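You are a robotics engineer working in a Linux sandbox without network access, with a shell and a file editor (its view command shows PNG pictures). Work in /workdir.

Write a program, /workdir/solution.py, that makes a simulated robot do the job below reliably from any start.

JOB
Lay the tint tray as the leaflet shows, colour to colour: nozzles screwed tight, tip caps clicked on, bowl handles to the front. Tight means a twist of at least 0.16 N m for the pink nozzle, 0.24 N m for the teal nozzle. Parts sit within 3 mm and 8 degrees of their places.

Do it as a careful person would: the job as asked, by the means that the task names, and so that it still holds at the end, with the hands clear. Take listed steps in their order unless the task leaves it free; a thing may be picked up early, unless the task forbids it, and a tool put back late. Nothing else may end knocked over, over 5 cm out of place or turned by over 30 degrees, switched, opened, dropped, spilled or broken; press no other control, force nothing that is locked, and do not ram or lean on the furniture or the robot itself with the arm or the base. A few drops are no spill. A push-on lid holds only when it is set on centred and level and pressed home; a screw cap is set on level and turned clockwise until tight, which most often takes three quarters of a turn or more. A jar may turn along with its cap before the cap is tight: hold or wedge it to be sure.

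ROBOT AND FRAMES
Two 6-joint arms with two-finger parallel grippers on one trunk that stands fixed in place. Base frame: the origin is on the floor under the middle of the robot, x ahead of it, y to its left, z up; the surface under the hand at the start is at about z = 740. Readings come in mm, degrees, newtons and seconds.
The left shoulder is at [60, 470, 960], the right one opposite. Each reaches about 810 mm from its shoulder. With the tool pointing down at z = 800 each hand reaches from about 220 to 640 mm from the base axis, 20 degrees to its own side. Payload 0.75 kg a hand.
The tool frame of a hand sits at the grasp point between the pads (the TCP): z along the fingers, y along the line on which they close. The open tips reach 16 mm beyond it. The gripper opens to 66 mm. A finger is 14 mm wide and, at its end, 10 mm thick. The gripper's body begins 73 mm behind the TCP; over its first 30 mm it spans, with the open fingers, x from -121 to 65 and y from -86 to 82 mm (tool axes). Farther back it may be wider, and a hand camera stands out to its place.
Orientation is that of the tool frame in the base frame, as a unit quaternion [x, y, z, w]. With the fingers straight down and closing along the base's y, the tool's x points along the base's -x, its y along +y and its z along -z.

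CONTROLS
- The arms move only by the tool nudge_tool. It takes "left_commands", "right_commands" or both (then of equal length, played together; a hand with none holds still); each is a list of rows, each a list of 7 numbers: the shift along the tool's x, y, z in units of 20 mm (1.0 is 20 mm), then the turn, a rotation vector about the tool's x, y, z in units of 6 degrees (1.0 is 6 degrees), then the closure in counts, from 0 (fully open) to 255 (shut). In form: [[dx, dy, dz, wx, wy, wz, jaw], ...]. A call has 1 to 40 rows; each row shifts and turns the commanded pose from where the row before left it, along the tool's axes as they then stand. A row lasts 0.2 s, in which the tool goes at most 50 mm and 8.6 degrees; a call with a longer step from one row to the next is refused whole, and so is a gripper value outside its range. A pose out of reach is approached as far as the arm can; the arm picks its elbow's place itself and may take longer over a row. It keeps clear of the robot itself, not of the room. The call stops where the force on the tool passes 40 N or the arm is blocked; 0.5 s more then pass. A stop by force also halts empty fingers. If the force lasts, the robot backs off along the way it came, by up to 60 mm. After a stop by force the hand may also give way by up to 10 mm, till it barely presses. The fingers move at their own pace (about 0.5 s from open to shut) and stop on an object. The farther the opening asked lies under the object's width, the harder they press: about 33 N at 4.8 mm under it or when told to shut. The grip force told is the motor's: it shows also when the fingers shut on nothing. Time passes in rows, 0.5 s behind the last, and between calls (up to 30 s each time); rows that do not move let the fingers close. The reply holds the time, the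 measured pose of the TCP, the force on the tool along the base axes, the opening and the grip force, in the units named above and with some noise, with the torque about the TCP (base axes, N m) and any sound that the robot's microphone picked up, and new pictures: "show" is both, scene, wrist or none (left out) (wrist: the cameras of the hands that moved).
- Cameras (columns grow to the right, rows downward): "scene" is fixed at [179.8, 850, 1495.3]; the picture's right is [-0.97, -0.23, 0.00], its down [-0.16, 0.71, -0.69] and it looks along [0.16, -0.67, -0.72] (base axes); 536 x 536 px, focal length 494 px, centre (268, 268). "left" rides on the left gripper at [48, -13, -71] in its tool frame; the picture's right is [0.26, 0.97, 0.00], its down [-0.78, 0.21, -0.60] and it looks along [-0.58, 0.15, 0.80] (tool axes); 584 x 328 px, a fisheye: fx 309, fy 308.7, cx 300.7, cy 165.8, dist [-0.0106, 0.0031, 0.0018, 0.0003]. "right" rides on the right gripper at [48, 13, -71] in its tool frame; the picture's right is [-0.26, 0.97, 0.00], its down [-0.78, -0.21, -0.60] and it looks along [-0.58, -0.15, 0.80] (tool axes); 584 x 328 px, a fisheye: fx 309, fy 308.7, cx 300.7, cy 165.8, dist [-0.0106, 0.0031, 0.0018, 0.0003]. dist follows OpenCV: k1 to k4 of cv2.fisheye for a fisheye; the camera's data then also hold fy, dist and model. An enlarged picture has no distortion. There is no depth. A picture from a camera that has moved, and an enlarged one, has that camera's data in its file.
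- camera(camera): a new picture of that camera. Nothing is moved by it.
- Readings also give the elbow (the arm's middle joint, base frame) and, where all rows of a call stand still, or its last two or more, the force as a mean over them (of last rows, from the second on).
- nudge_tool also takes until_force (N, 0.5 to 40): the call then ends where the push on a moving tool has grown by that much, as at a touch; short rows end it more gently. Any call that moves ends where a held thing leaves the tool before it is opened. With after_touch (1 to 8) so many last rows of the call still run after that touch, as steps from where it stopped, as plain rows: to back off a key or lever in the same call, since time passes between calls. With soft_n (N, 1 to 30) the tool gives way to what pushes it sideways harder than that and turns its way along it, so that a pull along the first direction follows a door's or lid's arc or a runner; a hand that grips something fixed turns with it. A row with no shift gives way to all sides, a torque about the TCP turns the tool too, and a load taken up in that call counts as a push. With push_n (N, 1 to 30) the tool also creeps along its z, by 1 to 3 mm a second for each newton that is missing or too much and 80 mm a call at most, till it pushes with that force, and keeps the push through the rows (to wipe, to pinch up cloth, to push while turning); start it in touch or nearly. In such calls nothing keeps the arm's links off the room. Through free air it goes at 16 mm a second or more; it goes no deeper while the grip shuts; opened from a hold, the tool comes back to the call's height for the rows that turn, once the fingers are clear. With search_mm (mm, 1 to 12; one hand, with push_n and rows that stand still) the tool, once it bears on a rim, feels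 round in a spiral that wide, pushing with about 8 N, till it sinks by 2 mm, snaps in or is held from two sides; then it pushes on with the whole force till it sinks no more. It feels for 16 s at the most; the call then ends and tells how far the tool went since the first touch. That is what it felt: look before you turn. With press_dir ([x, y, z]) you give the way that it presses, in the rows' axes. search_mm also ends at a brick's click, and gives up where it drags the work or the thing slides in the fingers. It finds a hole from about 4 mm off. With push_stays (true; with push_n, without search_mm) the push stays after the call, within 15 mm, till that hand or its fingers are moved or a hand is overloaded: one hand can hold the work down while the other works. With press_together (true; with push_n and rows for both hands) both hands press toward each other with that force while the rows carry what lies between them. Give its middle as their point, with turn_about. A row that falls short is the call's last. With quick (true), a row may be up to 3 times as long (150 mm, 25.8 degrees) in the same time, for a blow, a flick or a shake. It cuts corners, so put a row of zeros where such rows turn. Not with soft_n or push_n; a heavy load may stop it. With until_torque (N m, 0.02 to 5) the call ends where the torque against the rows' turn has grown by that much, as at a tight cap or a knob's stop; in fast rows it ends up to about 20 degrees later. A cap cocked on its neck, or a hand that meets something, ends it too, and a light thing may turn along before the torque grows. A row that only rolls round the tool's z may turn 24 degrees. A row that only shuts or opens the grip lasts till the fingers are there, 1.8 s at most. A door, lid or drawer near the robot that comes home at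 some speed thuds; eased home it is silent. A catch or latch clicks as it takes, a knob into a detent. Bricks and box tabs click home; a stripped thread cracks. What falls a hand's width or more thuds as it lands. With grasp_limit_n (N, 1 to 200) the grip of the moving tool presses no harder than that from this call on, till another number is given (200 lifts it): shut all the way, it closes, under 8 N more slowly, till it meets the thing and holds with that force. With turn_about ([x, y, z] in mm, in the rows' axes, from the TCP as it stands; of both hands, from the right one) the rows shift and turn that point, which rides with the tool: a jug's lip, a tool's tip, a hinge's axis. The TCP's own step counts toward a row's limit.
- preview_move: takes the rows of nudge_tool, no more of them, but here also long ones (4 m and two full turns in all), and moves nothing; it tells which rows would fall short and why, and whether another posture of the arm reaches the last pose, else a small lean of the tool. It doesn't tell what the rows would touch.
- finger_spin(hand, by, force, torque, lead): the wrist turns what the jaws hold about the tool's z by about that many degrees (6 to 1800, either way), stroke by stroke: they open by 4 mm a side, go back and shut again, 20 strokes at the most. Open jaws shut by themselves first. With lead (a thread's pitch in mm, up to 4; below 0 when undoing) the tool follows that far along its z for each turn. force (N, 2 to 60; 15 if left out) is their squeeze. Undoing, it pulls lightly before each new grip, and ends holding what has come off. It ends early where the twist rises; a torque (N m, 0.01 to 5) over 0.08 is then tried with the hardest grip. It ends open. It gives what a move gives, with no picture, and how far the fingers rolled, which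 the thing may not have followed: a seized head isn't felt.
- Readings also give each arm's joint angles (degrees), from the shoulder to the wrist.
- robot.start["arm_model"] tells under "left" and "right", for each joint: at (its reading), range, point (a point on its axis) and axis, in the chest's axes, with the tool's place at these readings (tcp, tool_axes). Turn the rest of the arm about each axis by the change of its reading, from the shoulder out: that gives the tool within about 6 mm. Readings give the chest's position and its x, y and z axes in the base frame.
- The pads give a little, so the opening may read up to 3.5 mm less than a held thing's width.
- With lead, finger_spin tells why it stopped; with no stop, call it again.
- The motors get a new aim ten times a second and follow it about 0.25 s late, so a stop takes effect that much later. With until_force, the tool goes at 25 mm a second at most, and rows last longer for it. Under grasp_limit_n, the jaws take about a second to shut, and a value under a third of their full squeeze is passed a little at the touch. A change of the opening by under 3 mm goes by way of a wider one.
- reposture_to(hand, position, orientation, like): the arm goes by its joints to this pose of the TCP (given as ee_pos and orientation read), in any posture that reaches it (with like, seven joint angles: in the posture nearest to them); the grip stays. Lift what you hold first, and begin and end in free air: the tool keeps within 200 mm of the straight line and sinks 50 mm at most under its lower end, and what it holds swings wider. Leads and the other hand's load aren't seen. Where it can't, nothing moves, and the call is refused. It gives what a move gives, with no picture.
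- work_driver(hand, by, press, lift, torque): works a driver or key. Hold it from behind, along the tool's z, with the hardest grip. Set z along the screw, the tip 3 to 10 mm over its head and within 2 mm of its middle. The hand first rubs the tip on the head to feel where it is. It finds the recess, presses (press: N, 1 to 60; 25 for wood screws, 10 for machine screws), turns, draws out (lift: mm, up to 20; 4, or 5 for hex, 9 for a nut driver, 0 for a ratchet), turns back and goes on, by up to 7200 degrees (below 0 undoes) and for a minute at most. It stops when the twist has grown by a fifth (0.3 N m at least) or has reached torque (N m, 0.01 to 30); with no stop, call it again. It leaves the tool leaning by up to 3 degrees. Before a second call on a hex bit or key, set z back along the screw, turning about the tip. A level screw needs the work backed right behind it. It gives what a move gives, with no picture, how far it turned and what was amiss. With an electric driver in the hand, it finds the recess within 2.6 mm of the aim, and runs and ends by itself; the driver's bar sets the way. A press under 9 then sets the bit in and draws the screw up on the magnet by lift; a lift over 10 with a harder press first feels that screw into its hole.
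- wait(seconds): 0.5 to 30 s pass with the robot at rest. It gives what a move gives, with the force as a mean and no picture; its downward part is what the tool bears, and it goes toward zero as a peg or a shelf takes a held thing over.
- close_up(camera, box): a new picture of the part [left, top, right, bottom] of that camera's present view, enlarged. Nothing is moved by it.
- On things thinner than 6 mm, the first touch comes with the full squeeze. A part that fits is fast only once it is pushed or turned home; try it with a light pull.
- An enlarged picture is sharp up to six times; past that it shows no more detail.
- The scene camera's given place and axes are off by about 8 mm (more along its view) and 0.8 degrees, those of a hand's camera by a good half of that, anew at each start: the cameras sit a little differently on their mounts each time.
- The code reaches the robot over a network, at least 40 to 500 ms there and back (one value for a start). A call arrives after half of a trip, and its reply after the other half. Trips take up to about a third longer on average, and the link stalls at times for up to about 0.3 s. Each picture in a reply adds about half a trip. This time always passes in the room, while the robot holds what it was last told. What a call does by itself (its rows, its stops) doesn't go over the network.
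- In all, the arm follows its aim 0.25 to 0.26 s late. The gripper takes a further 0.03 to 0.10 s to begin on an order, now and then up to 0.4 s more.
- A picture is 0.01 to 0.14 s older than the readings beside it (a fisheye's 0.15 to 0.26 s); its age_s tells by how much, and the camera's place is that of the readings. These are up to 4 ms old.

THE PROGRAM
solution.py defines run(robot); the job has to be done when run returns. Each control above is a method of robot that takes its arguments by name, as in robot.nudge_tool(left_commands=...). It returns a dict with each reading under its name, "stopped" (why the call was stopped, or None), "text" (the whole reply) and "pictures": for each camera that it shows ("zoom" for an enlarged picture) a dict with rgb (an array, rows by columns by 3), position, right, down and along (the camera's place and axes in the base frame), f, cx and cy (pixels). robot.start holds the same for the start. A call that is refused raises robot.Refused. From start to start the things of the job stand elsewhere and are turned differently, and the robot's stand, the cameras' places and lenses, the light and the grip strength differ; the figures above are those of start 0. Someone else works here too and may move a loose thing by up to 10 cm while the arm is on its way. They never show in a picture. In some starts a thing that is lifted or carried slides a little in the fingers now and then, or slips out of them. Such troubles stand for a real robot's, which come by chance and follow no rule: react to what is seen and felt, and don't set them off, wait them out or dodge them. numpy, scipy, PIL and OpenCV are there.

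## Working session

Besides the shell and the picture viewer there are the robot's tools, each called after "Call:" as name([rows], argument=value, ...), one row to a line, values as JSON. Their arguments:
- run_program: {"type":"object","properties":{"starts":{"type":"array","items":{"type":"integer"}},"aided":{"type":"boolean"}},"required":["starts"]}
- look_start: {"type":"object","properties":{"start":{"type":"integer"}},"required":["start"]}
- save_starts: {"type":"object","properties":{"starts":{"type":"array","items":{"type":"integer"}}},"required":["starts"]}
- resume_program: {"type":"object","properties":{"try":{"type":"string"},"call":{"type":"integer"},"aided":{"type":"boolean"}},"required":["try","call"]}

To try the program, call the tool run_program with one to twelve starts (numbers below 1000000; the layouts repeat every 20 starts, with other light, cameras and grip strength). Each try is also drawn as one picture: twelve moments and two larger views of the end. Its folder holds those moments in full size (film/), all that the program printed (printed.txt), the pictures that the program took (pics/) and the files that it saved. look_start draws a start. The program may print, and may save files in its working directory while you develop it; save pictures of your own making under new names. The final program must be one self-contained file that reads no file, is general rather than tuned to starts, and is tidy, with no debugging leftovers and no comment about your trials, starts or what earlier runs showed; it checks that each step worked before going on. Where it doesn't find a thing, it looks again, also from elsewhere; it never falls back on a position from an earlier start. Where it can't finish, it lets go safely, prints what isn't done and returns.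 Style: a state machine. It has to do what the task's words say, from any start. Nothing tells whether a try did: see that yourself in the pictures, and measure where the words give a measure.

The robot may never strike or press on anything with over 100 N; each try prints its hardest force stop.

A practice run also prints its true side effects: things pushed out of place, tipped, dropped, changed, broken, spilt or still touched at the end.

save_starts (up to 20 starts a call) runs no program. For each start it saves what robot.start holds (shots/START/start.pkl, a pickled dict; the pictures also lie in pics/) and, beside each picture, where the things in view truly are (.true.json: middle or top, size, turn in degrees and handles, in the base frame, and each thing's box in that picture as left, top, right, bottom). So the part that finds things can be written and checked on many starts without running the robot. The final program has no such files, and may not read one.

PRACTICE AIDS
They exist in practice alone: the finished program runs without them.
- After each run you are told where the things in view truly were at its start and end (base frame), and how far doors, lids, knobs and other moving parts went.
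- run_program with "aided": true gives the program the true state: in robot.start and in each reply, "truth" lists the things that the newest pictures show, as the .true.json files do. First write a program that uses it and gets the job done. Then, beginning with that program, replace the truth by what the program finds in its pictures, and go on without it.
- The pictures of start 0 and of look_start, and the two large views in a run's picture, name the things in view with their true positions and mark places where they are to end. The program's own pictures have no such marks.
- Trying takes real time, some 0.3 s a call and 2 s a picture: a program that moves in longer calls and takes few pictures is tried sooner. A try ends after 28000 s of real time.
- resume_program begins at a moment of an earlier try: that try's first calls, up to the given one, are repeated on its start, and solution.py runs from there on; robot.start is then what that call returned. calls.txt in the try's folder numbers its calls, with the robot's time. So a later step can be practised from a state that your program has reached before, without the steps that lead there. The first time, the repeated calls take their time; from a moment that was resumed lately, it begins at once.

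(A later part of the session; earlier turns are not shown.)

```bash
cd /workdir; cat src/e_room.py src/f_plan.py
```

```text
# ---------------------------------------------------------------- the room, and keeping clear of it

OPEN = 66.0
BACK_OFF = 45.0


class Solids:
    """Convex pieces, each grown by its margin, for quick tests against many points."""

    def __init__(self, pieces, margins, pose=np.eye(4)):
        faces = [piece.faces @ invert(pose) - [0, 0, 0, margin] for piece, margin in zip(pieces, margins)]
        self.starts = np.cumsum([0] + [len(some) for some in faces[:-1]])
        self.faces = np.concatenate(faces).astype(np.float32)
        skins = [np.r_[piece.skin(24.0), piece.points[::max(1, len(piece.points) // 16)]] for piece in pieces]
        self.points = carry(pose, np.concatenate(skins))
        self.margins = np.repeat(margins, [len(skin) for skin in skins])

    def distance(self, points):
        if not len(points):
            return 99.0
        return float(np.maximum.reduceat(self.faces[:, :3] @ points.T.astype(np.float32) + self.faces[:, 3:], self.starts).min())


@functools.lru_cache(maxsize=None)
def hand_solids(side, gap):
    return Solids(hand_shape(side, gap), [0.0, 0.0, 4.0, 4.0, 4.0, 4.0])


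UPPER_BALLS = np.array([[0, 0, 0, 0, 0, 0, 0, 0, 28, 59.5], [60, 100, 140, 175, 210, 240, 270, 296, 300, 300],
                        [55, 40, 30, 30, 30, 30, 32, 40, 50, 53]])
FORE_BALLS = np.array([[0.1, 0.17, 0.22, 0.27, 0.32, 0.37, 0.42, 0.48, 0.55, 0.63, 0.72, 0.81, 0.9, 1.0],
                       [46, 30, 26, 26, 26, 26, 26, 29, 31, 35, 37, 38, 38, 38]])
BALL_RADII = np.r_[UPPER_BALLS[2], FORE_BALLS[1]]


def arm_balls(side, q):
    """The tool's pose, and the centres of balls that fill the upper arm and the forearm."""
    elbow, wrist, pose = links(side, q)
    upper = SHOULDER[side] + UPPER_BALLS[:2].T @ (_about_z(q[0]) @ _about_y(q[1]))[:, ::2].T
    return pose, np.r_[upper, elbow + np.outer(FORE_BALLS[0], wrist - elbow)]


class Room:
    """The furniture, the things on the table and the arms."""

    def __init__(self):
        self.tray = Thing("tray", tray_shape() + TRAY_RIM)
        self.rest = Thing("brush rest", rest_shape())
        self.parts = [Thing("%s %s" % (name, kind.name), kind.shape(colour), kind, colour)
                      for kind in LEAFLET for name, colour in (("pink", PINK), ("teal", TEAL))]
        self.corner = None
        self.arms = []

    def part(self, kind, colour):
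        return next(part for part in self.parts if part.kind is kind and part.colour == colour)

    def things(self):
        return [thing for thing in [self.tray, self.rest] + self.parts if thing.pose is not None]

    def base_of(self, part):
        """The thing that carries the part once it is in its place."""
        below = {NOZZLE: BOTTLE, CAP: NOZZLE}.get(part.kind)
        return self.part(below, part.colour) if below else self.tray

    def seat_of(self, part, base=None):
        """The part's pose in its place, but for its spin."""
        base = self.base_of(part).pose if base is None else base
        if part.kind.name in SOCKETS:
            x, y = SOCKETS[part.kind.name][:2]
            return base @ shift(x, y * part.colour, FLOOR)
        return base @ shift(z=NOZZLE_SEAT if part.kind is NOZZLE else CAP_SEAT)

    def move(self, thing, pose):
        """Gives a thing a new believed pose; the parts that sit in or on it go along."""
        for part in self.parts:
            if part.seated and self.base_of(part) is thing:
                self.move(part, pose @ invert(thing.pose) @ part.pose)
        thing.pose = pose

    def forget(self, thing):
        """Drops what is known of a part's place, and of those on it."""
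        for part in self.parts:
            if part.seated and self.base_of(part) is thing:
                self.forget(part)
        thing.pose = thing.grip = None
        thing.seated = thing.done = False

    def spin_error(self, part):
        """By how much a seated part is turned from how it should stand."""
        spin, period = heading((invert(self.tray.pose) @ part.pose)[:3, 0]) - part.kind.spin, part.kind.period
        return 0.0 if part.kind in ROUND else (spin + period / 2) % period - period / 2

    def place_rest(self):
        """Takes the brush rest to lie under those brushes that lie raised over the table."""
        brushes = [part.pose for part in self.parts if part.kind is BRUSH and part.pose is not None and 9 < part.centre()[2] - TABLE < 18]
        if brushes:
            middle = np.mean([carry(pose, [0, 0, 107]) for pose in brushes], axis=0)
            self.rest.pose = shift(*middle[:2], TABLE) @ turn(z=heading(brushes[0][:3, 2]) + 90)

    def ground(self, place):
        """The height of the table, or of the tray's floor, at this place."""
        x, y, _ = carry(invert(self.tray.pose), place)
        return TABLE + FLOOR * (abs(x) < 100 and abs(y) < 165)

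    def on_table(self, place):
        return (place[:2] > self.corner - 15).all() and (place[:2] < self.tray.pose[:2, 3] + [420, 520]).all()

    def boxes(self):
        """The furniture as boxes: the way into each one's frame, and its half sizes."""
        def box(*span):
            return shift(*-np.mean(span, axis=1)), np.ptp(span, axis=1) / 2

        boxes = [box((-300, 172), (-640, 640), (820, 882)), box((150, 1000), (-1000, 2000), (600, TABLE))]
        if self.corner is not None:
            x, y = self.corner
            boxes += [box((x + 85, x + 430), (y - 900, y - 37), (0, 1345)), box((x + 68, x + 430), (y - 900, y - 20), (1295, 1345))]
        if self.tray.pose is not None:
            x, y = self.tray.pose[:2, 3]
            behind = [thing.points()[:, 0].max() + 10 for thing in self.things() if thing.grip is None]
            leaflet = shift(max(behind + [x + 245]), y + 325, TABLE) @ turn(y=34) @ shift(50, 0, 165)
            boxes += [(invert(leaflet), np.array([50, 600, 165])), (invert(self.tray.pose), np.array([100, 165, FLOOR]))]
        return boxes

    def space(self, arm, without=(), alone=False):
        return Space(self, arm, without, alone)


class Space:
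    """The room as it stands now, as one arm has to reckon with it."""

    def __init__(self, room, arm, without, alone):
        self.side = arm.side
        standing = [thing.points() for thing in room.things() if thing.grip is None and thing not in without]
        self.cloud = np.concatenate(standing + [np.zeros((1, 3))])
        boxes = room.boxes()
        self.turns = np.concatenate([into[:3, :3] for into, _ in boxes])
        self.shifts = np.concatenate([into[:3, 3] for into, _ in boxes])[:, None]
        self.halves = np.concatenate([half for _, half in boxes])[:, None]
        other = next(one for one in room.arms if one is not arm)
        pose, centres = arm_balls(other.side, other.home if alone else other.q)
        hand = carry(pose, hand_solids(other.side, OPEN).points[::4])
        self.other, self.other_radii = np.r_[centres, hand], np.r_[BALL_RADII, np.full(len(hand), 15.0)] + 28.0

    def off_furniture(self, points):
        beyond = (np.abs(self.turns @ points.T + self.shifts) - self.halves).reshape(-1, 3, len(points))
        return (np.sqrt((np.maximum(beyond, 0) ** 2).sum(axis=1)) + np.minimum(beyond.max(axis=1), 0)).min(axis=0)

    def clearance(self, q, gap, load=None):
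        """How far the arm, and the solids `load` in its hand, keep from everything, beyond their margins."""
        pose, centres = arm_balls(self.side, q)
        least, radii, limb = 99.0, BALL_RADII, len(BALL_RADII)
        for solids in [hand_solids(self.side, float(round(gap)))] + ([load] if load else []):
            points = carry(pose, solids.points)
            centres, radii = np.r_[centres, points], np.r_[radii, solids.margins]
            near = ((self.cloud > points.min(axis=0) - 30) & (self.cloud < points.max(axis=0) + 30)).all(axis=1)
            least = min(least, solids.distance(carry(invert(pose), self.cloud[near])))
        least = min(least, (self.off_furniture(centres) - radii).min())
        if least < 0:
            return least
        low = np.flatnonzero(centres[:limb, 2] < TABLE + 260)
        if len(low):
            least = min(least, (cdist(centres[low], self.cloud[::4]).min(axis=1) - radii[low]).min() - 6.0)
        few = np.r_[0:limb, limb:len(centres):4]
        return min(least, (cdist(centres[few], self.other) - radii[few, None] - self.other_radii).min())


# ---------------------------------------------------------------- planning


def strain(q):
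    """How ill a posture suits fine work: a stretched elbow, a straight wrist, a joint near its end."""
    room = np.minimum(q - JOINT_LOW, JOINT_HIGH - q)
    return (np.maximum(0, 1 - room / [10, 8, 25, 40, 25, 15]) ** 2) @ [1, 1, 1.5, 1, 1.5, 1] + np.abs(q[..., 3]) / 200


def opening(grip):
    return min(OPEN, grip.width + 16.0)


def approach(side, poses, lift):
    """The postures at these poses, before them along the fingers and above them."""
    return postures_for(side, np.stack([poses, poses @ shift(z=-BACK_OFF), shift(z=lift) @ poses]))


def posture_cost(postures):
    fine = (within_range(postures) & (np.abs(postures - postures[0]).max(axis=-1) < 45)).all(axis=0)
    return np.where(fine, strain(postures).max(axis=0), np.inf)


def crowding_cost(space, postures, gap):
    cost = 0.0
    for q, wanted in zip(postures, (8.0, 15.0, 15.0)):
        clear = space.clearance(q, gap)
        if clear < 0:
            return np.inf
        cost += max(0.0, 1 - clear / wanted) ** 2
    return cost


@dataclasses.dataclass(eq=False)
class Station:
    """A pose that a part has or may be given; `local` is that pose on its `base`."""

    pose: np.ndarray
    base: Thing
    local: np.ndarray
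    lift: float
    socketed: bool = False
    cost: float = 0.0
    final: bool = False


@dataclasses.dataclass
class Leg:
    """One carrying of a part: `angle` turns the grip about its axis at the start, `spin` turns the part at the end."""

    start: Station
    end: Station
    arm: object
    grip: Grip
    angle: float
    spin: float
    cost: float


class Planner:
    """Plans a part's way to its place, by way of stopovers where one hold won't do.

    A hold is an arm, a grip and an angle; its twins take the part alike, since it is symmetric.
    `costs` holds the cost of each twin of each hold at each station: at first that of the posture
    alone, and the crowding as well once a cheapest way has led over it.
    """

    def __init__(self, room, part):
        self.room, self.part, kind = room, part, part.kind
        self.twins = np.arange(0, 360, kind.period)
        holder = next((arm for arm in room.arms if arm.load is part), None)
        grips = kind.grips + ([Grip(invert(part.grip), holder.gap, (0,), 0.0)] if holder else [])
        self.holds = [(arm, grip, angle) for arm in room.arms for grip in grips for angle in grip.angles if angle < kind.period]
        self.tools = np.array([[turn(z=angle + twin) @ grip.pose for twin in self.twins] for _, grip, angle in self.holds])
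        self.fees = np.array([1.5 + grip.cost + part.penalties[arm, grip] for arm, grip, _ in self.holds])
        self.near = cKDTree(np.concatenate([thing.points() for thing in room.things() if thing is not part]))
        self.spaces = {(arm, socketed): room.space(arm, [part] + [room.base_of(part)] * (kind in (NOZZLE, CAP) and socketed), True)
                       for arm in room.arms for socketed in (False, True)}
        self.stations, self.costs, self.checked = [], np.zeros((0,) + self.tools.shape[:2]), set()
        self.add([self.station(part.pose, part.seated), self.station(room.seat_of(part) @ turn(z=kind.spin), True, final=True)])
        if holder:
            held = next(k for k, hold in enumerate(self.holds) if hold[:2] == (holder, grips[-1]))
            self.costs[0] = np.inf
            self.costs[0, held, 0] = 0.0
            self.costs[1, held] += 2.5 * part.balks
            self.checked.add((0, held, 0))
        for index, hold, twin in np.argwhere(np.isfinite(self.costs)):
            self.check(index, hold, twin)

    def station(self, pose, socketed=False, **more):
        base = self.room.base_of(self.part) if socketed else self.room.tray
        return Station(pose, base, invert(base.pose) @ pose, 22.0 + (self.part.kind.sink if socketed else 10.0), socketed, **more)

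    def add(self, stations):
        costs = np.full((len(stations),) + self.tools.shape[:2], np.inf)
        sides = np.array([arm.side for arm, _, _ in self.holds])
        for table, station in zip(costs, stations):
            tools = station.pose @ self.tools
            for side in SHOULDER:
                fit = (sides == side)[:, None] & (tools[..., 2, 2] < 0.1) & (np.abs(tools[..., 2, 1]) < 0.65)
                table[fit] = posture_cost(approach(side, tools[fit], station.lift)) + (2.0 * tools[fit][:, 2, 1]) ** 2
        self.stations, self.costs = self.stations + stations, np.r_[self.costs, costs]

    def check(self, index, hold, twin):
        """Adds the crowding to one cost; tells whether that had not been done before."""
        if (index, hold, twin) in self.checked:
            return False
        station, (arm, grip, _) = self.stations[index], self.holds[hold]
        postures = approach(arm.side, station.pose @ self.tools[hold, twin], station.lift)
        self.costs[index, hold, twin] += crowding_cost(self.spaces[arm, station.socketed], postures, opening(grip))
        self.checked.add((index, hold, twin))
        return True

    def way(self, ends, start=0):
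        """The legs of the cheapest way to one of the stations, whose own costs are `ends`; and least costs from all."""
        arrival = np.array([station.cost for station in self.stations])
        prices = self.costs.min(axis=2)
        live = np.flatnonzero(np.isfinite(prices).sum(axis=0) > 1)
        prices = prices[:, live]
        while len(live):
            to_go = ends
            for _ in range(4):
                onward = prices + (to_go + arrival)[:, None]
                through = prices + self.fees[live] + onward.min(axis=0)
                to_go = np.minimum(ends, through.min(axis=1))
            way, index, news = [], start, False
            while to_go[index] < ends[index]:
                column = through[index].argmin()
                hold, end = live[column], onward[:, column].argmin()
                first, last = self.costs[[index, end], hold].argmin(axis=1)
                arm, grip, angle = self.holds[hold]
                way.append(Leg(self.stations[index], self.stations[end], arm, grip, angle + self.twins[first],
                               self.twins[last] - self.twins[first], to_go[index]))
                news |= self.check(index, hold, first) | self.check(end, hold, last)
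                prices[[index, end], column], index = self.costs[[index, end], hold].min(axis=1), end
            if not news:
                return way, to_go
        return [], ends

    def clear(self, pose):
        """How far the part would be from the other things."""
        return min(self.near.query(carry(pose, self.part.skin[::7]), distance_upper_bound=40.0)[0].min(), 40.0)

    def perches(self):
        """Stopovers in the tray: in an empty socket, turned any way, or across a bowl's ring."""
        kind, (x, y, _, _, _, top) = self.part.kind, SOCKETS["bowl"]
        found = []
        for colour in (PINK, TEAL) if kind.perch is not None else ():
            seat = self.room.seat_of(self.room.part(kind, colour))
            if self.clear(seat @ shift(z=kind.sink + 15)) > 8:
                found += [self.station(seat @ turn(z=spin), True, cost=0.3) for spin in range(0, 180, 15)]
            poses = [self.room.tray.pose @ shift(x, y * colour, top) @ turn(z=yaw) @ kind.perch for yaw in range(0, 360, 15)]
            found += [self.station(pose) for pose in poses if self.clear(shift(z=12) @ pose) > 8]
        return found

    def spots(self, count=400):
        """Stopovers on level ground: those that are roomiest and handiest for the arms that matter."""
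        part, kind, found = self.part, self.part.kind, []
        shoulders = [SHOULDER[self.holds[table.min(axis=1).argmin()][0].side] for table in self.costs[:2]]
        for x, y in itertools.product(range(-110, 230, 20), range(-360, 280, 20)):
            ground = self.room.tray.pose @ shift(x, y, FLOOR * (abs(x) < 100 and abs(y) < 165))
            for yaw in range(0, 360, 360) if kind in ROUND else range((x + y) % 60 // 2, 360, 30):
                pose = ground @ turn(z=yaw) @ kind.rests[-1 if kind is BRUSH else 0]
                clear = self.clear(pose)
                if clear > 8 and (carry(pose, part.skin[::11])[:, :2] > self.room.corner + 20).all():
                    far = np.linalg.norm(carry(pose, part.middle)[:2] - np.array(shoulders)[:, :2], axis=1)
                    found.append((max(np.abs(far - 430).max(), 60) - 2 * clear, self.station(pose, cost=0.6 - clear / 80)))
        return [station for _, station in sorted(found, key=lambda spot: spot[0])[:count]]

    def ends(self):
        return np.array([0.0 if station.final else np.inf for station in self.stations])

    def way_to_place(self):
        """The legs to the part's place; none if there is no way."""
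        way = self.way(self.ends())[0]
        for more, worth in ((self.perches, 4.5), (self.spots, 5.5 if self.part.kind in ROUND else 8.0)):
            if cost_of(way) > worth and np.isfinite(self.costs[:2]).any(axis=(1, 2)).all():
                self.add(more())
                way = self.way(self.ends())[0]
        return way

    def way_down(self):
        """The leg to any stopover."""
        self.add(self.spots(100))
        return self.way(np.r_[np.inf, np.zeros(len(self.stations) - 1)])[0]


@contextlib.contextmanager
def as_if_laid(room, parts):
    """Lets the room be, for a while, as it will be with these parts in their places."""
    before = [(part.pose, part.seated) for part in parts]
    for part in parts:
        if not part.done:
            part.pose, part.seated = room.seat_of(part) @ turn(z=part.kind.spin), True
    try:
        yield
    finally:
        for part, (pose, seated) in zip(parts, before):
            part.pose, part.seated = pose, seated


def cost_of(way):
    return way[0].cost if way else 40.0


def best_first(room, parts):
    """Of the two parts of one step, that which had better go first."""
    def cost(order):
        with as_if_laid(room, order[:1]):
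            second = cost_of(Planner(room, order[1]).way_to_place())
        return 1.2 * cost_of(Planner(room, order[0]).way_to_place()) + second

    return min(itertools.permutations(parts), key=cost)[0] if len(parts) > 1 else parts[0]


def plan_ahead(room, part):
    """A way to put the part by, where the parts that go in before it would hem it in; none if there is no need."""
    now = Planner(room, part)
    with as_if_laid(room, [other for other in room.parts if LEAFLET.index(other.kind) < LEAFLET.index(part.kind)]):
        later = Planner(room, part)
        staying = cost_of(later.way_to_place())
        if staying < 7.5:
            return []
        later = Planner(room, part)
        stations = later.perches() + later.spots(150)
    now.add([station for station in stations if not station.socketed and now.clear(shift(z=12) @ station.pose) > 8])
    later.add(now.stations[2:] + [station for station in stations if station.socketed])
    index = 0
    while True:
        least = later.way(later.ends(), index)[1][:len(now.stations)]
        way = now.way(np.r_[staying - 1.0, np.inf, least[2:]])[0]
        if not way or way[-1].end is now.stations[index]:
            return way
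        index = now.stations.index(way[-1].end)


SCREWING_GAP = 46.0
#          tilt, force to the side, force downward
WEDGES = ((10.0, 5.0, 12.0), (11.5, 6.0, 15.0), (13.0, 7.0, 17.0), (14.5, 8.0, 19.0))
WEDGE_TURN = 40


def screwing_pose(nozzle, grip, angle, tilt=0.0, way=0.0):
    """The tool's pose on the nozzle, turned clockwise by `angle`, the bottle tilted in its well toward `way`."""
    well = shift(*nozzle.pose[:3, 3]) @ shift(z=11 - NOZZLE_SEAT) @ turn(z=way)
    return well @ turn(y=tilt) @ turn(z=-way - angle) @ shift(z=NOZZLE_SEAT - 11) @ grip.pose


def plan_screwing(room, nozzle):
    """The arm, its grip, the angles of its longest easy stroke, and the angle and way at which it can wedge the bottle."""
    strokes = []
    for arm in room.arms:
        space = room.space(arm, without=[nozzle, room.base_of(nozzle)], alone=True)
        for grip in NOZZLE.grips:
            postures = [posture(arm.side, screwing_pose(nozzle, grip, angle)) for angle in range(0, 360, 10)]
            postures = [q if q is not None and space.clearance(q, SCREWING_GAP) > 3 else None for q in postures] * 2
            for first in range(36):
                worst = 0.0
                for count, q in enumerate(postures[first:first + 27]):
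                    if q is None or count and np.abs(q - postures[first + count - 1]).max() > 22:
                        break
                    worst = max(worst, strain(q))
                    if count >= 3:
                        strokes.append((12 / count + 2 * worst + grip.cost, arm, grip, space, range(10 * first, 10 * (first + count) + 1, 10)))
    for _, arm, grip, space, angles in sorted(strokes, key=lambda stroke: stroke[0])[:150]:
        wedges = []
        for angle in angles[:max(1, len(angles) - WEDGE_TURN // 10)]:
            closing = heading(screwing_pose(nozzle, grip, angle + 15)[:3, 1])
            for way in (closing, closing + 180):
                postures = [posture(arm.side, screwing_pose(nozzle, grip, angle + more, tilt, way))
                            for more in (0, WEDGE_TURN) for tilt, _, _ in WEDGES[::3]]
                if all(q is not None and space.clearance(q, grip.width) > 3 for q in postures):
                    wedges.append((max(map(strain, postures)) + 0.3 * np.cos(np.radians(way)), angle, way))
        postures = approach(arm.side, screwing_pose(nozzle, grip, angles[0]), 10.0)
        if wedges and np.isfinite(posture_cost(postures)) and np.isfinite(crowding_cost(space, postures, SCREWING_GAP)):
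            return arm, grip, angles, min(wedges)[1:]
    return None
```

```bash
cd /workdir; cat src/g_arm.py src/h_sight.py
```

```text
# ---------------------------------------------------------------- ways through the room

CRUISE = TABLE + 135.0
SLACK = 3.0


class Trouble(Exception):
    """A step did not work out as it should."""


class Moved(Trouble):
    """A thing is not where it was seen last."""

    def __init__(self, text, thing):
        super().__init__(text)
        self.thing = thing


def stride(a, b):
    """How far apart two poses of the tool are; a degree counts as 5 mm."""
    way = step_of(invert(a) @ b)
    return max(norm(way[:3]), 5.0 * norm(way[3:]))


def joint_line(side, a, b):
    count = int(max(np.abs(b - a) * [9, 10, 8, 5, 5, 5]) / 16) + 1
    return [a + (b - a) * (i + 1) / count for i in range(count)]


def tool_line(side, a, b):
    """The postures along the straight line between two poses; None if one is out of reach."""
    count = int(stride(a, b) / 12) + 1
    path = postures_for(side, np.array([blend(a, b, i / count) for i in range(count + 1)]))
    return list(path[1:]) if within_range(path, SLACK).all() and np.abs(np.diff(path, axis=0)).max() < 20 else None


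def paced(side, path, pace):
    """Postures one row apart along a path, setting off and arriving gently."""
    poses = [forward(side, q) for q in path]
    run = np.cumsum([0.0] + [stride(a, b) + 1e-6 for a, b in zip(poses, poses[1:])])
    marks = [0.0]
    while marks[-1] < run[-1]:
        marks.append(marks[-1] + min(pace, 6 + 0.7 * marks[-1], 4 + 0.4 * (run[-1] - marks[-1])))
    return list(np.stack([np.interp(marks[1:], run, column) for column in np.transpose(path)], axis=1))


class Router:
    """Finds one arm's way: up from between the things, over them, and down again."""

    def __init__(self, room, arm, alone=False):
        self.side, self.space, self.load = arm.side, room.space(arm, alone=alone), arm.load
        self.gap = arm.gap if arm.load else arm.opening
        self.solids = arm.load and Solids(arm.load.pieces, [0.0] * len(arm.load.pieces), arm.load.grip)
        self.points = np.concatenate([one.points for one in (hand_solids(arm.side, OPEN), self.solids) if one])
        self.level = arm.load is not None and arm.load.kind is BOTTLE and arm.load.pose[2, 2] > 0.9

    def lowest(self, q):
        pose = forward(self.side, q)
        return (self.points @ pose[2, :3]).min() + pose[2, 3]

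    def clearance(self, q):
        return self.space.clearance(q, self.gap, self.solids)

    def passes(self, path, margin, height=0.0):
        path = path[len(path) // 2::-1] + path[len(path) // 2 + 1:]
        if self.level and any((forward(self.side, q) @ self.load.grip)[2, 2] < 0.93 for q in path):
            return False
        return all(self.lowest(q) >= height for q in path) and all(self.clearance(q) >= margin for q in path)

    def climb(self, q):
        pose, rise = forward(self.side, q), CRUISE - self.lowest(q)
        inward = unit(np.r_[(SHOULDER[self.side] - pose[:3, 3])[:2], 0.0])
        margin, best = min(self.clearance(q), 12.0) - 1.0, [q]
        for slant in (0 * inward, 0.4 * inward, -0.7 * pose[:3, 2], inward, -0.5 * inward, 2 * inward):
            way = UP + slant * [1, 1, 0]
            for share in (1.0, 0.6, 0.3) if rise > 2 else ():
                path = tool_line(self.side, pose, shift(*way * rise * share) @ pose)
                if path and self.lowest(path[-1]) > self.lowest(best[-1]) + 5 and self.passes(path, margin):
                    best = [q] + path
        return best

    def stopovers(self, a, b):
        """Postures high over the table by way of which the arm may get from a to b."""
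        chance, poses = np.random.default_rng(0), [forward(self.side, q) for q in (a, b)]
        for count in range(1500):
            place = blend(*poses, chance.random())[:3, 3] + (chance.normal(size=3) + [0, 0, 0.5]) * min(30 + count, 150)
            turned = turn(z=chance.uniform(-180, 180)) @ poses[count % 2] if count % 3 else blend(*poses, chance.random())
            q = posture(self.side, frame(turned[:3, :3], place))
            if q is not None:
                yield q

    def cruise(self, a, b):
        margin = min(self.clearance(a), self.clearance(b), 22.0) - 1.0
        height = min(self.lowest(a), self.lowest(b), CRUISE) - 12.0

        def link(a, b):
            lines = (joint_line(self.side, a, b), tool_line(self.side, forward(self.side, a), forward(self.side, b)))
            return next(([a] + line for line in lines if line and self.passes(line, margin, height)), None)

        direct = link(a, b)
        if direct:
            return [direct]
        outs, ins = [], []
        for via in itertools.islice((q for q in self.stopovers(a, b) if self.passes([q], margin, height)), 120):
            out, back = link(a, via), link(via, b)
            if out and back:
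                return [out, back]
            pairs = [(out, other) for other in ins[-4:] if out] + [(other, back) for other in outs[-4:] if back]
            for first, last in pairs:
                middle = link(first[-1], last[0])
                if middle:
                    return [first, middle, last]
            outs, ins = outs + [out] * bool(out), ins + [back] * bool(back)
        raise Trouble("the %s arm finds no free way" % self.side)

    def way(self, start, goal):
        """The paths up and over, and the path down."""
        up, down = self.climb(start), self.climb(goal)[::-1]
        return [up] + self.cruise(up[-1], down[0]), [down]


# ---------------------------------------------------------------- the arms

#                   waist, shoulder, elbow, forearm, wrist, roll
EFFORT = np.array([0.3, 0.6, 0.42, 0.2, 0.2, 0.1])
TRIM_LIMIT = np.array([0.15, 0.5, 0.4, 0.25, 0.3, 0.2])
STIFFNESS = np.radians([160.0, 250.0, 400.0, 100.0, 100.0, 22.0])
STRETCHED = 50.0
HOMES = {"left": pointing((200, 640, 1080), 0), "right": pointing((60, -190, 1080), 90)}


def usual_lag(side, q):
    """How far from its command friction and weight leave each joint: when it came rising, and when falling."""
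    _, wrist, pose = links(side, q)
    reach = norm((wrist + 100 * pose[:3, 2] - SHOULDER[side])[:2]) / 500
    return np.array([[-0.16, 0.68 * reach - 0.38, 0.0, -0.12, -0.15, -0.12], [0.16, 2.45 * reach, 0.75, 0.12, 0.28, 0.12]])


def weighting(axis, across, along):
    """Scales a miss of the tool by its tolerances across and along an axis."""
    lengthwise, weight = np.outer(axis, axis), np.eye(6) * 0.8
    weight[:3, :3] = (np.eye(3) - lengthwise) / across + lengthwise / along
    return weight


class Arm:
    """One arm. Poses and joint angles are true ones: the readings plus the calibrated offsets.

    Friction lets a joint rest anywhere in a band round its command. The edges of that band, the
    usual lags plus a `trim` felt on the way, are added to the commands in advance.
    """

    def __init__(self, robot, side, room):
        self.robot, self.side, self.room = robot, side, room
        self.lens = View(robot.start["pictures"][side])
        self.offset = np.zeros(6)
        self.trim = np.zeros((2, 6))
        self.sightings = []
        self.opening, self.snaps = OPEN, 0
        self.load, self.hold = None, 0.0
        self.leaving_gap = None
        self.read(robot.start)
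        self.given_mount = self.mount = invert(self.reading) @ self.lens.given
        self.command = self.reading
        self.home = posture(side, HOMES[side])

    def read(self, reply):
        side, way = self.side, 1 if self.side == "left" else -1
        self.reading = frame(Rotation.from_quat(reply[side + "_orientation"]).as_matrix(), reply[side + "_ee_pos"])
        self.joints = np.delete(reply[side + "_joint angles"], 2) * [-way, 1, 1, way, 1, way]
        self.gap = reply[side + "_finger_gap"]
        self.force, self.torque = np.array(reply[side + "_contact_force"]), np.array(reply[side + "_ft_torque"])
        self.snaps += "snap" in reply["text"]
        self._stands_at(self.reading)

    def _stands_at(self, reading):
        """Takes the joint angles that best suit both their own coarse readings and that of the tool's pose."""
        rough, weight = forward(self.side, self.joints), np.array([12.0] * 3 + [16.0] * 3)
        miss = np.r_[reading[:3, 3] - rough[:3, 3], turn_of(reading @ invert(rough))]
        rows = np.r_[jacobian(self.side, self.joints) * weight[:, None], np.eye(6) * 15.0]
        self.angles = self.joints + np.linalg.lstsq(rows, np.r_[miss * weight, np.zeros(6)], rcond=None)[0]
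        if self.load:
            self.load.pose = self.pose @ self.load.grip

    @property
    def q(self):
        return self.angles + self.offset

    @property
    def pose(self):
        return forward(self.side, self.q)

    @property
    def aimed(self):
        aimed = postures_for(self.side, self.command)
        return self.aim(self.q, 0.0) if np.isnan(aimed).any() else aimed

    def holds(self):
        """Whether the fingers still have the load between them."""
        return self.load is not None and self.gap > 0.45 * self.hold

    def aim(self, q, push):
        """The command for resting at q, leaning into each joint's friction by `push` (-1 to 1)."""
        rising, falling = usual_lag(self.side, q) + self.trim
        return q - self.offset - (rising + falling) / 2 + (falling - rising) / 2 * push

    def pressure(self, force):
        """What to add to the command for the tool to press with this force."""
        return jacobian(self.side, self.q)[:3].T @ np.degrees(force) / 1000 / STIFFNESS

    def take_over(self):
        """Gives the arm a command that is known exactly, where it stands."""
        self.command = forward(self.side, self.aim(self.q, 0.0))
        place, turned = self.command[:3, 3], Rotation.from_matrix(self.command[:3, :3]).as_quat()
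        with contextlib.suppress(self.robot.Refused):
            self.read(self.robot.reposture_to(hand=self.side, position=place.tolist(), orientation=turned.tolist()))

    def _play(self, goals, options):
        """Plays rows through these commanded poses; returns why they were stopped, if they were.

        The robot takes a row to 0.1 mm and 0.01 degrees.
        """
        rows, poses, pose, fell_short = [], [], self.command, False
        jaw = int(round(np.clip(255 * (1 - self.opening / OPEN), 0, 255)))
        for goal in goals:
            count = int(stride(pose, goal) / 42) + 1
            for target in [blend(pose, goal, (i + 1) / count) for i in range(count)]:
                way = step_of(invert(pose) @ target)
                way = np.r_[way[:3].round(1), way[3:].round(2)]
                rows.append(np.r_[way[:3] / 20, way[3:] / 6].tolist() + [jaw])
                pose = pose @ step(way)
                poses.append(pose)
        for first in range(0, len(rows), 40):
            reply = self.robot.nudge_tool(**{self.side + "_commands": rows[first:first + 40]}, **options)
            self.command = poses[first:first + 40][-1]
            self.read(reply)
            if reply["stopped"]:
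                return reply["stopped"]
            fell_short |= "out of reach" in reply["text"]
        if fell_short:
            self.take_over()
        return None

    def send(self, goals, **options):
        """As _play. A stretched arm takes its own friction for a large force, so it may go on after a stop."""
        for _ in range(4):
            stopped = self._play(goals, options)
            if not stopped:
                return
            self.take_over()
            if self.q[2] > STRETCHED:
                break
            goals = goals[int(np.argmin([stride(self.command, goal) for goal in goals])):]
        raise Trouble("the %s arm was stopped: %s" % (self.side, stopped))

    def drive(self, aims):
        self.send([forward(self.side, aim) for aim in aims])

    def set_fingers(self, opening, **options):
        self.opening = opening
        self.send([self.command] * 3, **options)

    def relax(self):
        """Takes the command back to where the tool presses on nothing."""
        self.trim *= 0.0
        self.drive([self.aim(self.q, 0.0)] * 2)

    def aims_along(self, path, extra):
        self.trim *= 0.0
        middle, aims = self.aim(self.q, 0.0), []
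        push = np.clip((self.aimed - extra - middle) / (self.aim(self.q, 1.0) - middle), -1, 1)
        for q, change in zip(path, np.diff(np.r_[[self.q], path], axis=0)):
            push = np.clip(push + change / 0.12, -1, 1)
            aims.append(self.aim(q, push) + extra)
        return aims + [aims[-1]] * 2

    def follow(self, path, extra=0.0):
        """Moves through the postures in `path`, one row each; `extra` is added to the commands."""
        self.drive(self.aims_along(path, extra))

    def travel(self, goal, watch=None):
        """Goes to this posture, keeping clear of everything; `watch` is called before the way down."""
        over, down = Router(self.room, self).way(self.q, goal)
        for paths, then in ((over, watch), (down, None)) if watch else ((over + down, None),):
            rows = [q for path in paths if len(path) > 1 for q in paced(self.side, path, 38.0)]
            if rows:
                self.follow(rows)
            if then:
                then()

    def slide(self, goal, pace=15.0, extra=0.0):
        """Goes to this pose along a straight line."""
        path = tool_line(self.side, self.pose, goal)
        if path is None:
            raise Trouble("the %s arm can't reach along its line" % self.side)
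        self.follow(paced(self.side, [self.q] + path, pace), extra)

    def miss(self, goal, point):
        return np.r_[carry(goal, point) - carry(self.pose, point), turn_of(goal @ invert(self.pose))]

    def correct(self, goal, point, weight):
        """One step toward the goal, by the joints with little friction and those that need not turn round."""
        before, aimed, miss = self.q, self.aimed, weight @ self.miss(goal, point)
        slope = jacobian(self.side, before)
        slope[:3] += np.cross(np.radians(slope[3:]).T, self.pose[:3, :3] @ point).T
        slack = np.zeros(6)
        for _ in range(3):
            effort = np.diag(EFFORT + 2.5 * slack) / max(1.0, norm(miss) / 6)
            change = np.linalg.lstsq(np.r_[weight @ slope, effort], np.r_[miss, np.zeros(6)], rcond=None)[0]
            slack = np.maximum(slack, np.sign(change) * (self.aim(before, np.sign(change)) - aimed))
        way = np.sign(change) * (np.abs(change) * np.linalg.norm(weight @ slope, axis=0) > 0.2)
        self.drive([np.where(way == 0, aimed, self.aim(before + change, way))] * 2)
        self.trim += 0.3 * (self.q - before - change) * [way > 0, way < 0]
        self.trim = np.clip(self.trim, -TRIM_LIMIT, TRIM_LIMIT)
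        DEV['it'] = DEV.get('it', 0) + 1

    def settle(self, goal, point=(0, 0, 0), axis=UP, across=0.7, along=2.0, tries=8):
        """Works the tool's `point` onto its place at the pose `goal`; returns by how much it still misses."""
        weight = weighting(axis, across, along)
        for _ in range(tries):
            miss = self.miss(goal, point)
            if norm((weight @ miss)[:3]) < 1.0 and norm(miss[3:]) < 1.5:
                break
            self.correct(goal, point, weight)
        return self.miss(goal, point)[:3]

    def steer(self, goal, point=(0, 0, 0), pace=8.0, across=1.2, give=6.0):
        """Goes toward this pose in short, corrected steps, or till it trails them by `give`; returns the way left."""
        start = self.pose
        way = carry(goal, point) - carry(start, point)
        count, axis = int(norm(way) / pace) + 1, unit(way)
        for i in range(count):
            target = blend(start, goal, (i + 1) / count)
            for _ in range(3):
                self.correct(target, point, weighting(axis, across, 2.0))
                miss = self.miss(target, point)[:3]
                bearing = miss @ axis > 1.5 and axis[2] < -0.9 and self.force[2] > 16.0
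                if bearing or norm(np.cross(miss, axis)) < across and miss @ axis < give:
                    break
            if bearing or miss @ axis > give:
                break
        return float(self.miss(goal, point)[:3] @ axis)

    def push(self, force):
        """Lets the robot feel its way along this force till it presses with it."""
        way = self.command[:3, :3].T @ unit(force)
        self._play([self.command] * 10, {"push_n": norm(force), "press_dir": way.tolist()})
        note('pushed', self.force, self.pose[:3, 3])
        self.take_over()

    def twist(self, path, extra, torque):
        """As follow, but only till the torque against it has grown by so much; tells whether it has."""
        stopped = self._play([forward(self.side, aim) for aim in self.aims_along(path, extra)], {"until_torque": torque})
        if stopped:
            self.take_over()
        return bool(stopped) and "torque" in stopped

    def camera_at(self, pose):
        """The hand camera's plain view as it would stand at this pose of the tool."""
        self.lens.pose = pose @ self.mount
        return self.lens

    def look(self, points, span=120.0, doubt=0.7):
        """An undistorted picture around these points, at least `span` wide there."""
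        box = self.camera_at(self.pose).box_around(points, span)
        view = View(self.robot.close_up(camera=self.side, box=box)["pictures"]["zoom"])
        self._stands_at(view.given @ invert(self.given_mount))
        view.pose, view.doubt = self.pose @ self.mount, doubt
        view.fingers = patches(view, self.pose, hand_shape(self.side, self.gap)[:2], 1.5 * view.scale_at(self.pose[:3, 3]))
        return view
# ---------------------------------------------------------------- looking at things

TRAY_CORNERS = np.array([[x, y, z] for x in (-82, 92) for y in (-150, 150) for z in (FLOOR, 40)])


class Sight:
    """Measures where things are, with the hand cameras."""

    def __init__(self, room):
        self.room = room

    def blockers(self, view, subject):
        """All else that the view shows, as patches."""
        others = [thing for thing in self.room.things() if thing is not subject]
        return sum((patches(view, thing.pose, thing.pieces, view.scale_at(thing.centre())) for thing in others), view.fingers)

    def freedom(self, thing, off):
        """The axes in which a thing may be out of its believed pose by about `off`, and how far in each."""
        if thing.grip is not None:
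            tool = thing.pose @ invert(thing.grip)
            return tool @ shift(4, 0, 10), [off, 0.5, off, 1.5 * off, 2.5 * off, off]
        spin = 0.0 if thing.kind in ROUND else 2.0 * off
        if thing.seated:
            return thing.pose, [off, off, off / 2, off / 2, off / 2, 2 * spin]
        level = shift(*thing.centre()) @ turn(z=heading(thing.pose[:3, 2]))
        if abs(thing.pose[2, 2]) < 0.7:
            return level, [off, off, 1.5 * off if thing.kind is BRUSH else 1.2, {TUBE: 8.0, BRUSH: 3.0}.get(thing.kind, 0.0), 1.5, 2.0 * off]
        return level, [off, off, 1.0, 0.5, 0.5, spin / 4 if thing is self.room.tray else spin]

    def fit(self, thing, views, off=2.5, start=None):
        about, spread = self.freedom(thing, off)
        first = float(np.clip(2.0 * off * max(view.scale_at(thing.centre()) for view in views), 8, 36))
        reaches = [3.0] * 3 if start else np.geomspace(first, 3.0, 5).round().tolist() + [3.0]
        return Fit(views, thing.pieces, thing.pose, spread, about, reaches, [self.blockers(view, thing) for view in views], start)

    def refit(self, thing, views, off=2.5, start=None):
        """Fits the thing to the views, and takes that for its pose if the fit is good."""
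        fit = self.fit(thing, views, off, start)
        if fit.good:
            if thing.grip is not None:
                thing.grip = thing.grip @ invert(thing.pose) @ fit.pose
            self.room.move(thing, fit.pose)
        return fit

    def follow_grip(self, part, view):
        """Follows a held part where it has slid in the fingers; else hardly moves it along the line of sight."""
        fits = [self.fit(part, [view], off) for off in (2.5, 6.0)]
        fit = fits[fits[1].count > 1.15 * fits[0].count + 3]
        slid = norm(carry(fit.pose, part.middle) - part.centre()) > 3.0 or angle_between(fit.pose[:3, 2], part.pose[:3, 2]) > 5
        return self.refit(part, [view], 4.0 if slid else 0.25, start=fit)

    def viewpoints(self, arm, target, distances, leans, aside=0.0):
        """Free postures from which the arm's camera has the target in sight, clear of its fingers."""
        router = Router(self.room, arm, alone=True)
        ray = unit(arm.mount[:3, :3] @ [aside, -0.15, 1.0])
        for distance, lean, yaw in itertools.product(distances, leans, range(0, 360, 20)):
            pose = pointing((0, 0, 0), yaw, lean)
            pose[:3, 3] = target - pose[:3, :3] @ (arm.mount[:3, 3] + ray * distance)
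            q = posture(arm.side, pose)
            sight_line = np.linspace(carry(pose, arm.mount[:3, 3]), target, 12)[:8]
            if q is not None and strain(q) < 1.5 and router.passes([q], 25.0, CRUISE) and router.space.off_furniture(sight_line).min() > 25:
                yield q

    def sight_tray(self, arm):
        """Looks at the tray and keeps its pose as the hand camera sees it; tells whether it was seen well."""
        tray = self.room.tray
        view = arm.look(carry(tray.pose, TRAY_CORNERS))
        rough = find_tray(view, tray.pose[:3, 3], 70)
        if rough is None:
            return False
        rough = match_roughly(view, rough, tray.pieces, 30)
        fit = Fit([view], tray.pieces, rough, [30, 30, 30, 10, 10, 10], view.pose, (14, 10, 7, 4, 3, 3))
        if fit.support < 0.5 or fit.count < 120:
            return False
        doubt = np.linalg.inv(fit.information[:6, :6] + 1e-6 * np.eye(6)) + np.diag([0.3] * 3 + [0.06] * 3) ** 2
        arm.sightings.append((arm.angles, invert(view.pose) @ fit.pose, np.linalg.cholesky(np.linalg.inv(doubt)).T))
        return True

    def calibrate(self):
        """Fits the joints' offsets, the cameras' mounts and the tray's pose to all sightings of the tray."""
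        arms, guess = self.room.arms, self.room.tray.pose
        spread = np.r_[np.tile([3, 2, 2, 5, 3, 4, 4, 4, 4, 0.3, 0.3, 0.3], len(arms)), 30, 30, 10]

        def tray_at(x):
            return shift(*guess[:2, 3] + x[-3:-1], TABLE) @ turn(z=heading(guess[:3, 0]) + x[-1])

        def misses(x):
            found = [x / spread]
            for k, arm in enumerate(arms):
                mount = arm.given_mount @ step(x[12 * k + 6:12 * k + 12])
                for angles, seen, weight in arm.sightings:
                    camera = forward(arm.side, angles + x[12 * k:12 * k + 6]) @ mount
                    found.append(weight @ step_of(invert(camera) @ tray_at(x) @ invert(seen)))
            return np.concatenate(found)

        x = least_squares(misses, np.zeros(len(spread)), loss="soft_l1", f_scale=2.0, x_scale=spread).x
        for k, arm in enumerate(arms):
            arm.offset = x[12 * k:12 * k + 6]
            arm.mount = arm.given_mount @ step(x[12 * k + 6:12 * k + 12])
        self.room.tray.pose = tray_at(x)


def spread_out(items, count, key):
    """So many of the items, as unlike each other as may be."""
    keys, chosen = np.array([key(item) for item in items]), [0]
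    while len(chosen) < min(count, len(items)):
        chosen.append(int(cdist(keys, keys[chosen]).min(axis=1).argmax()))
    return [items[k] for k in chosen] if items else []
```

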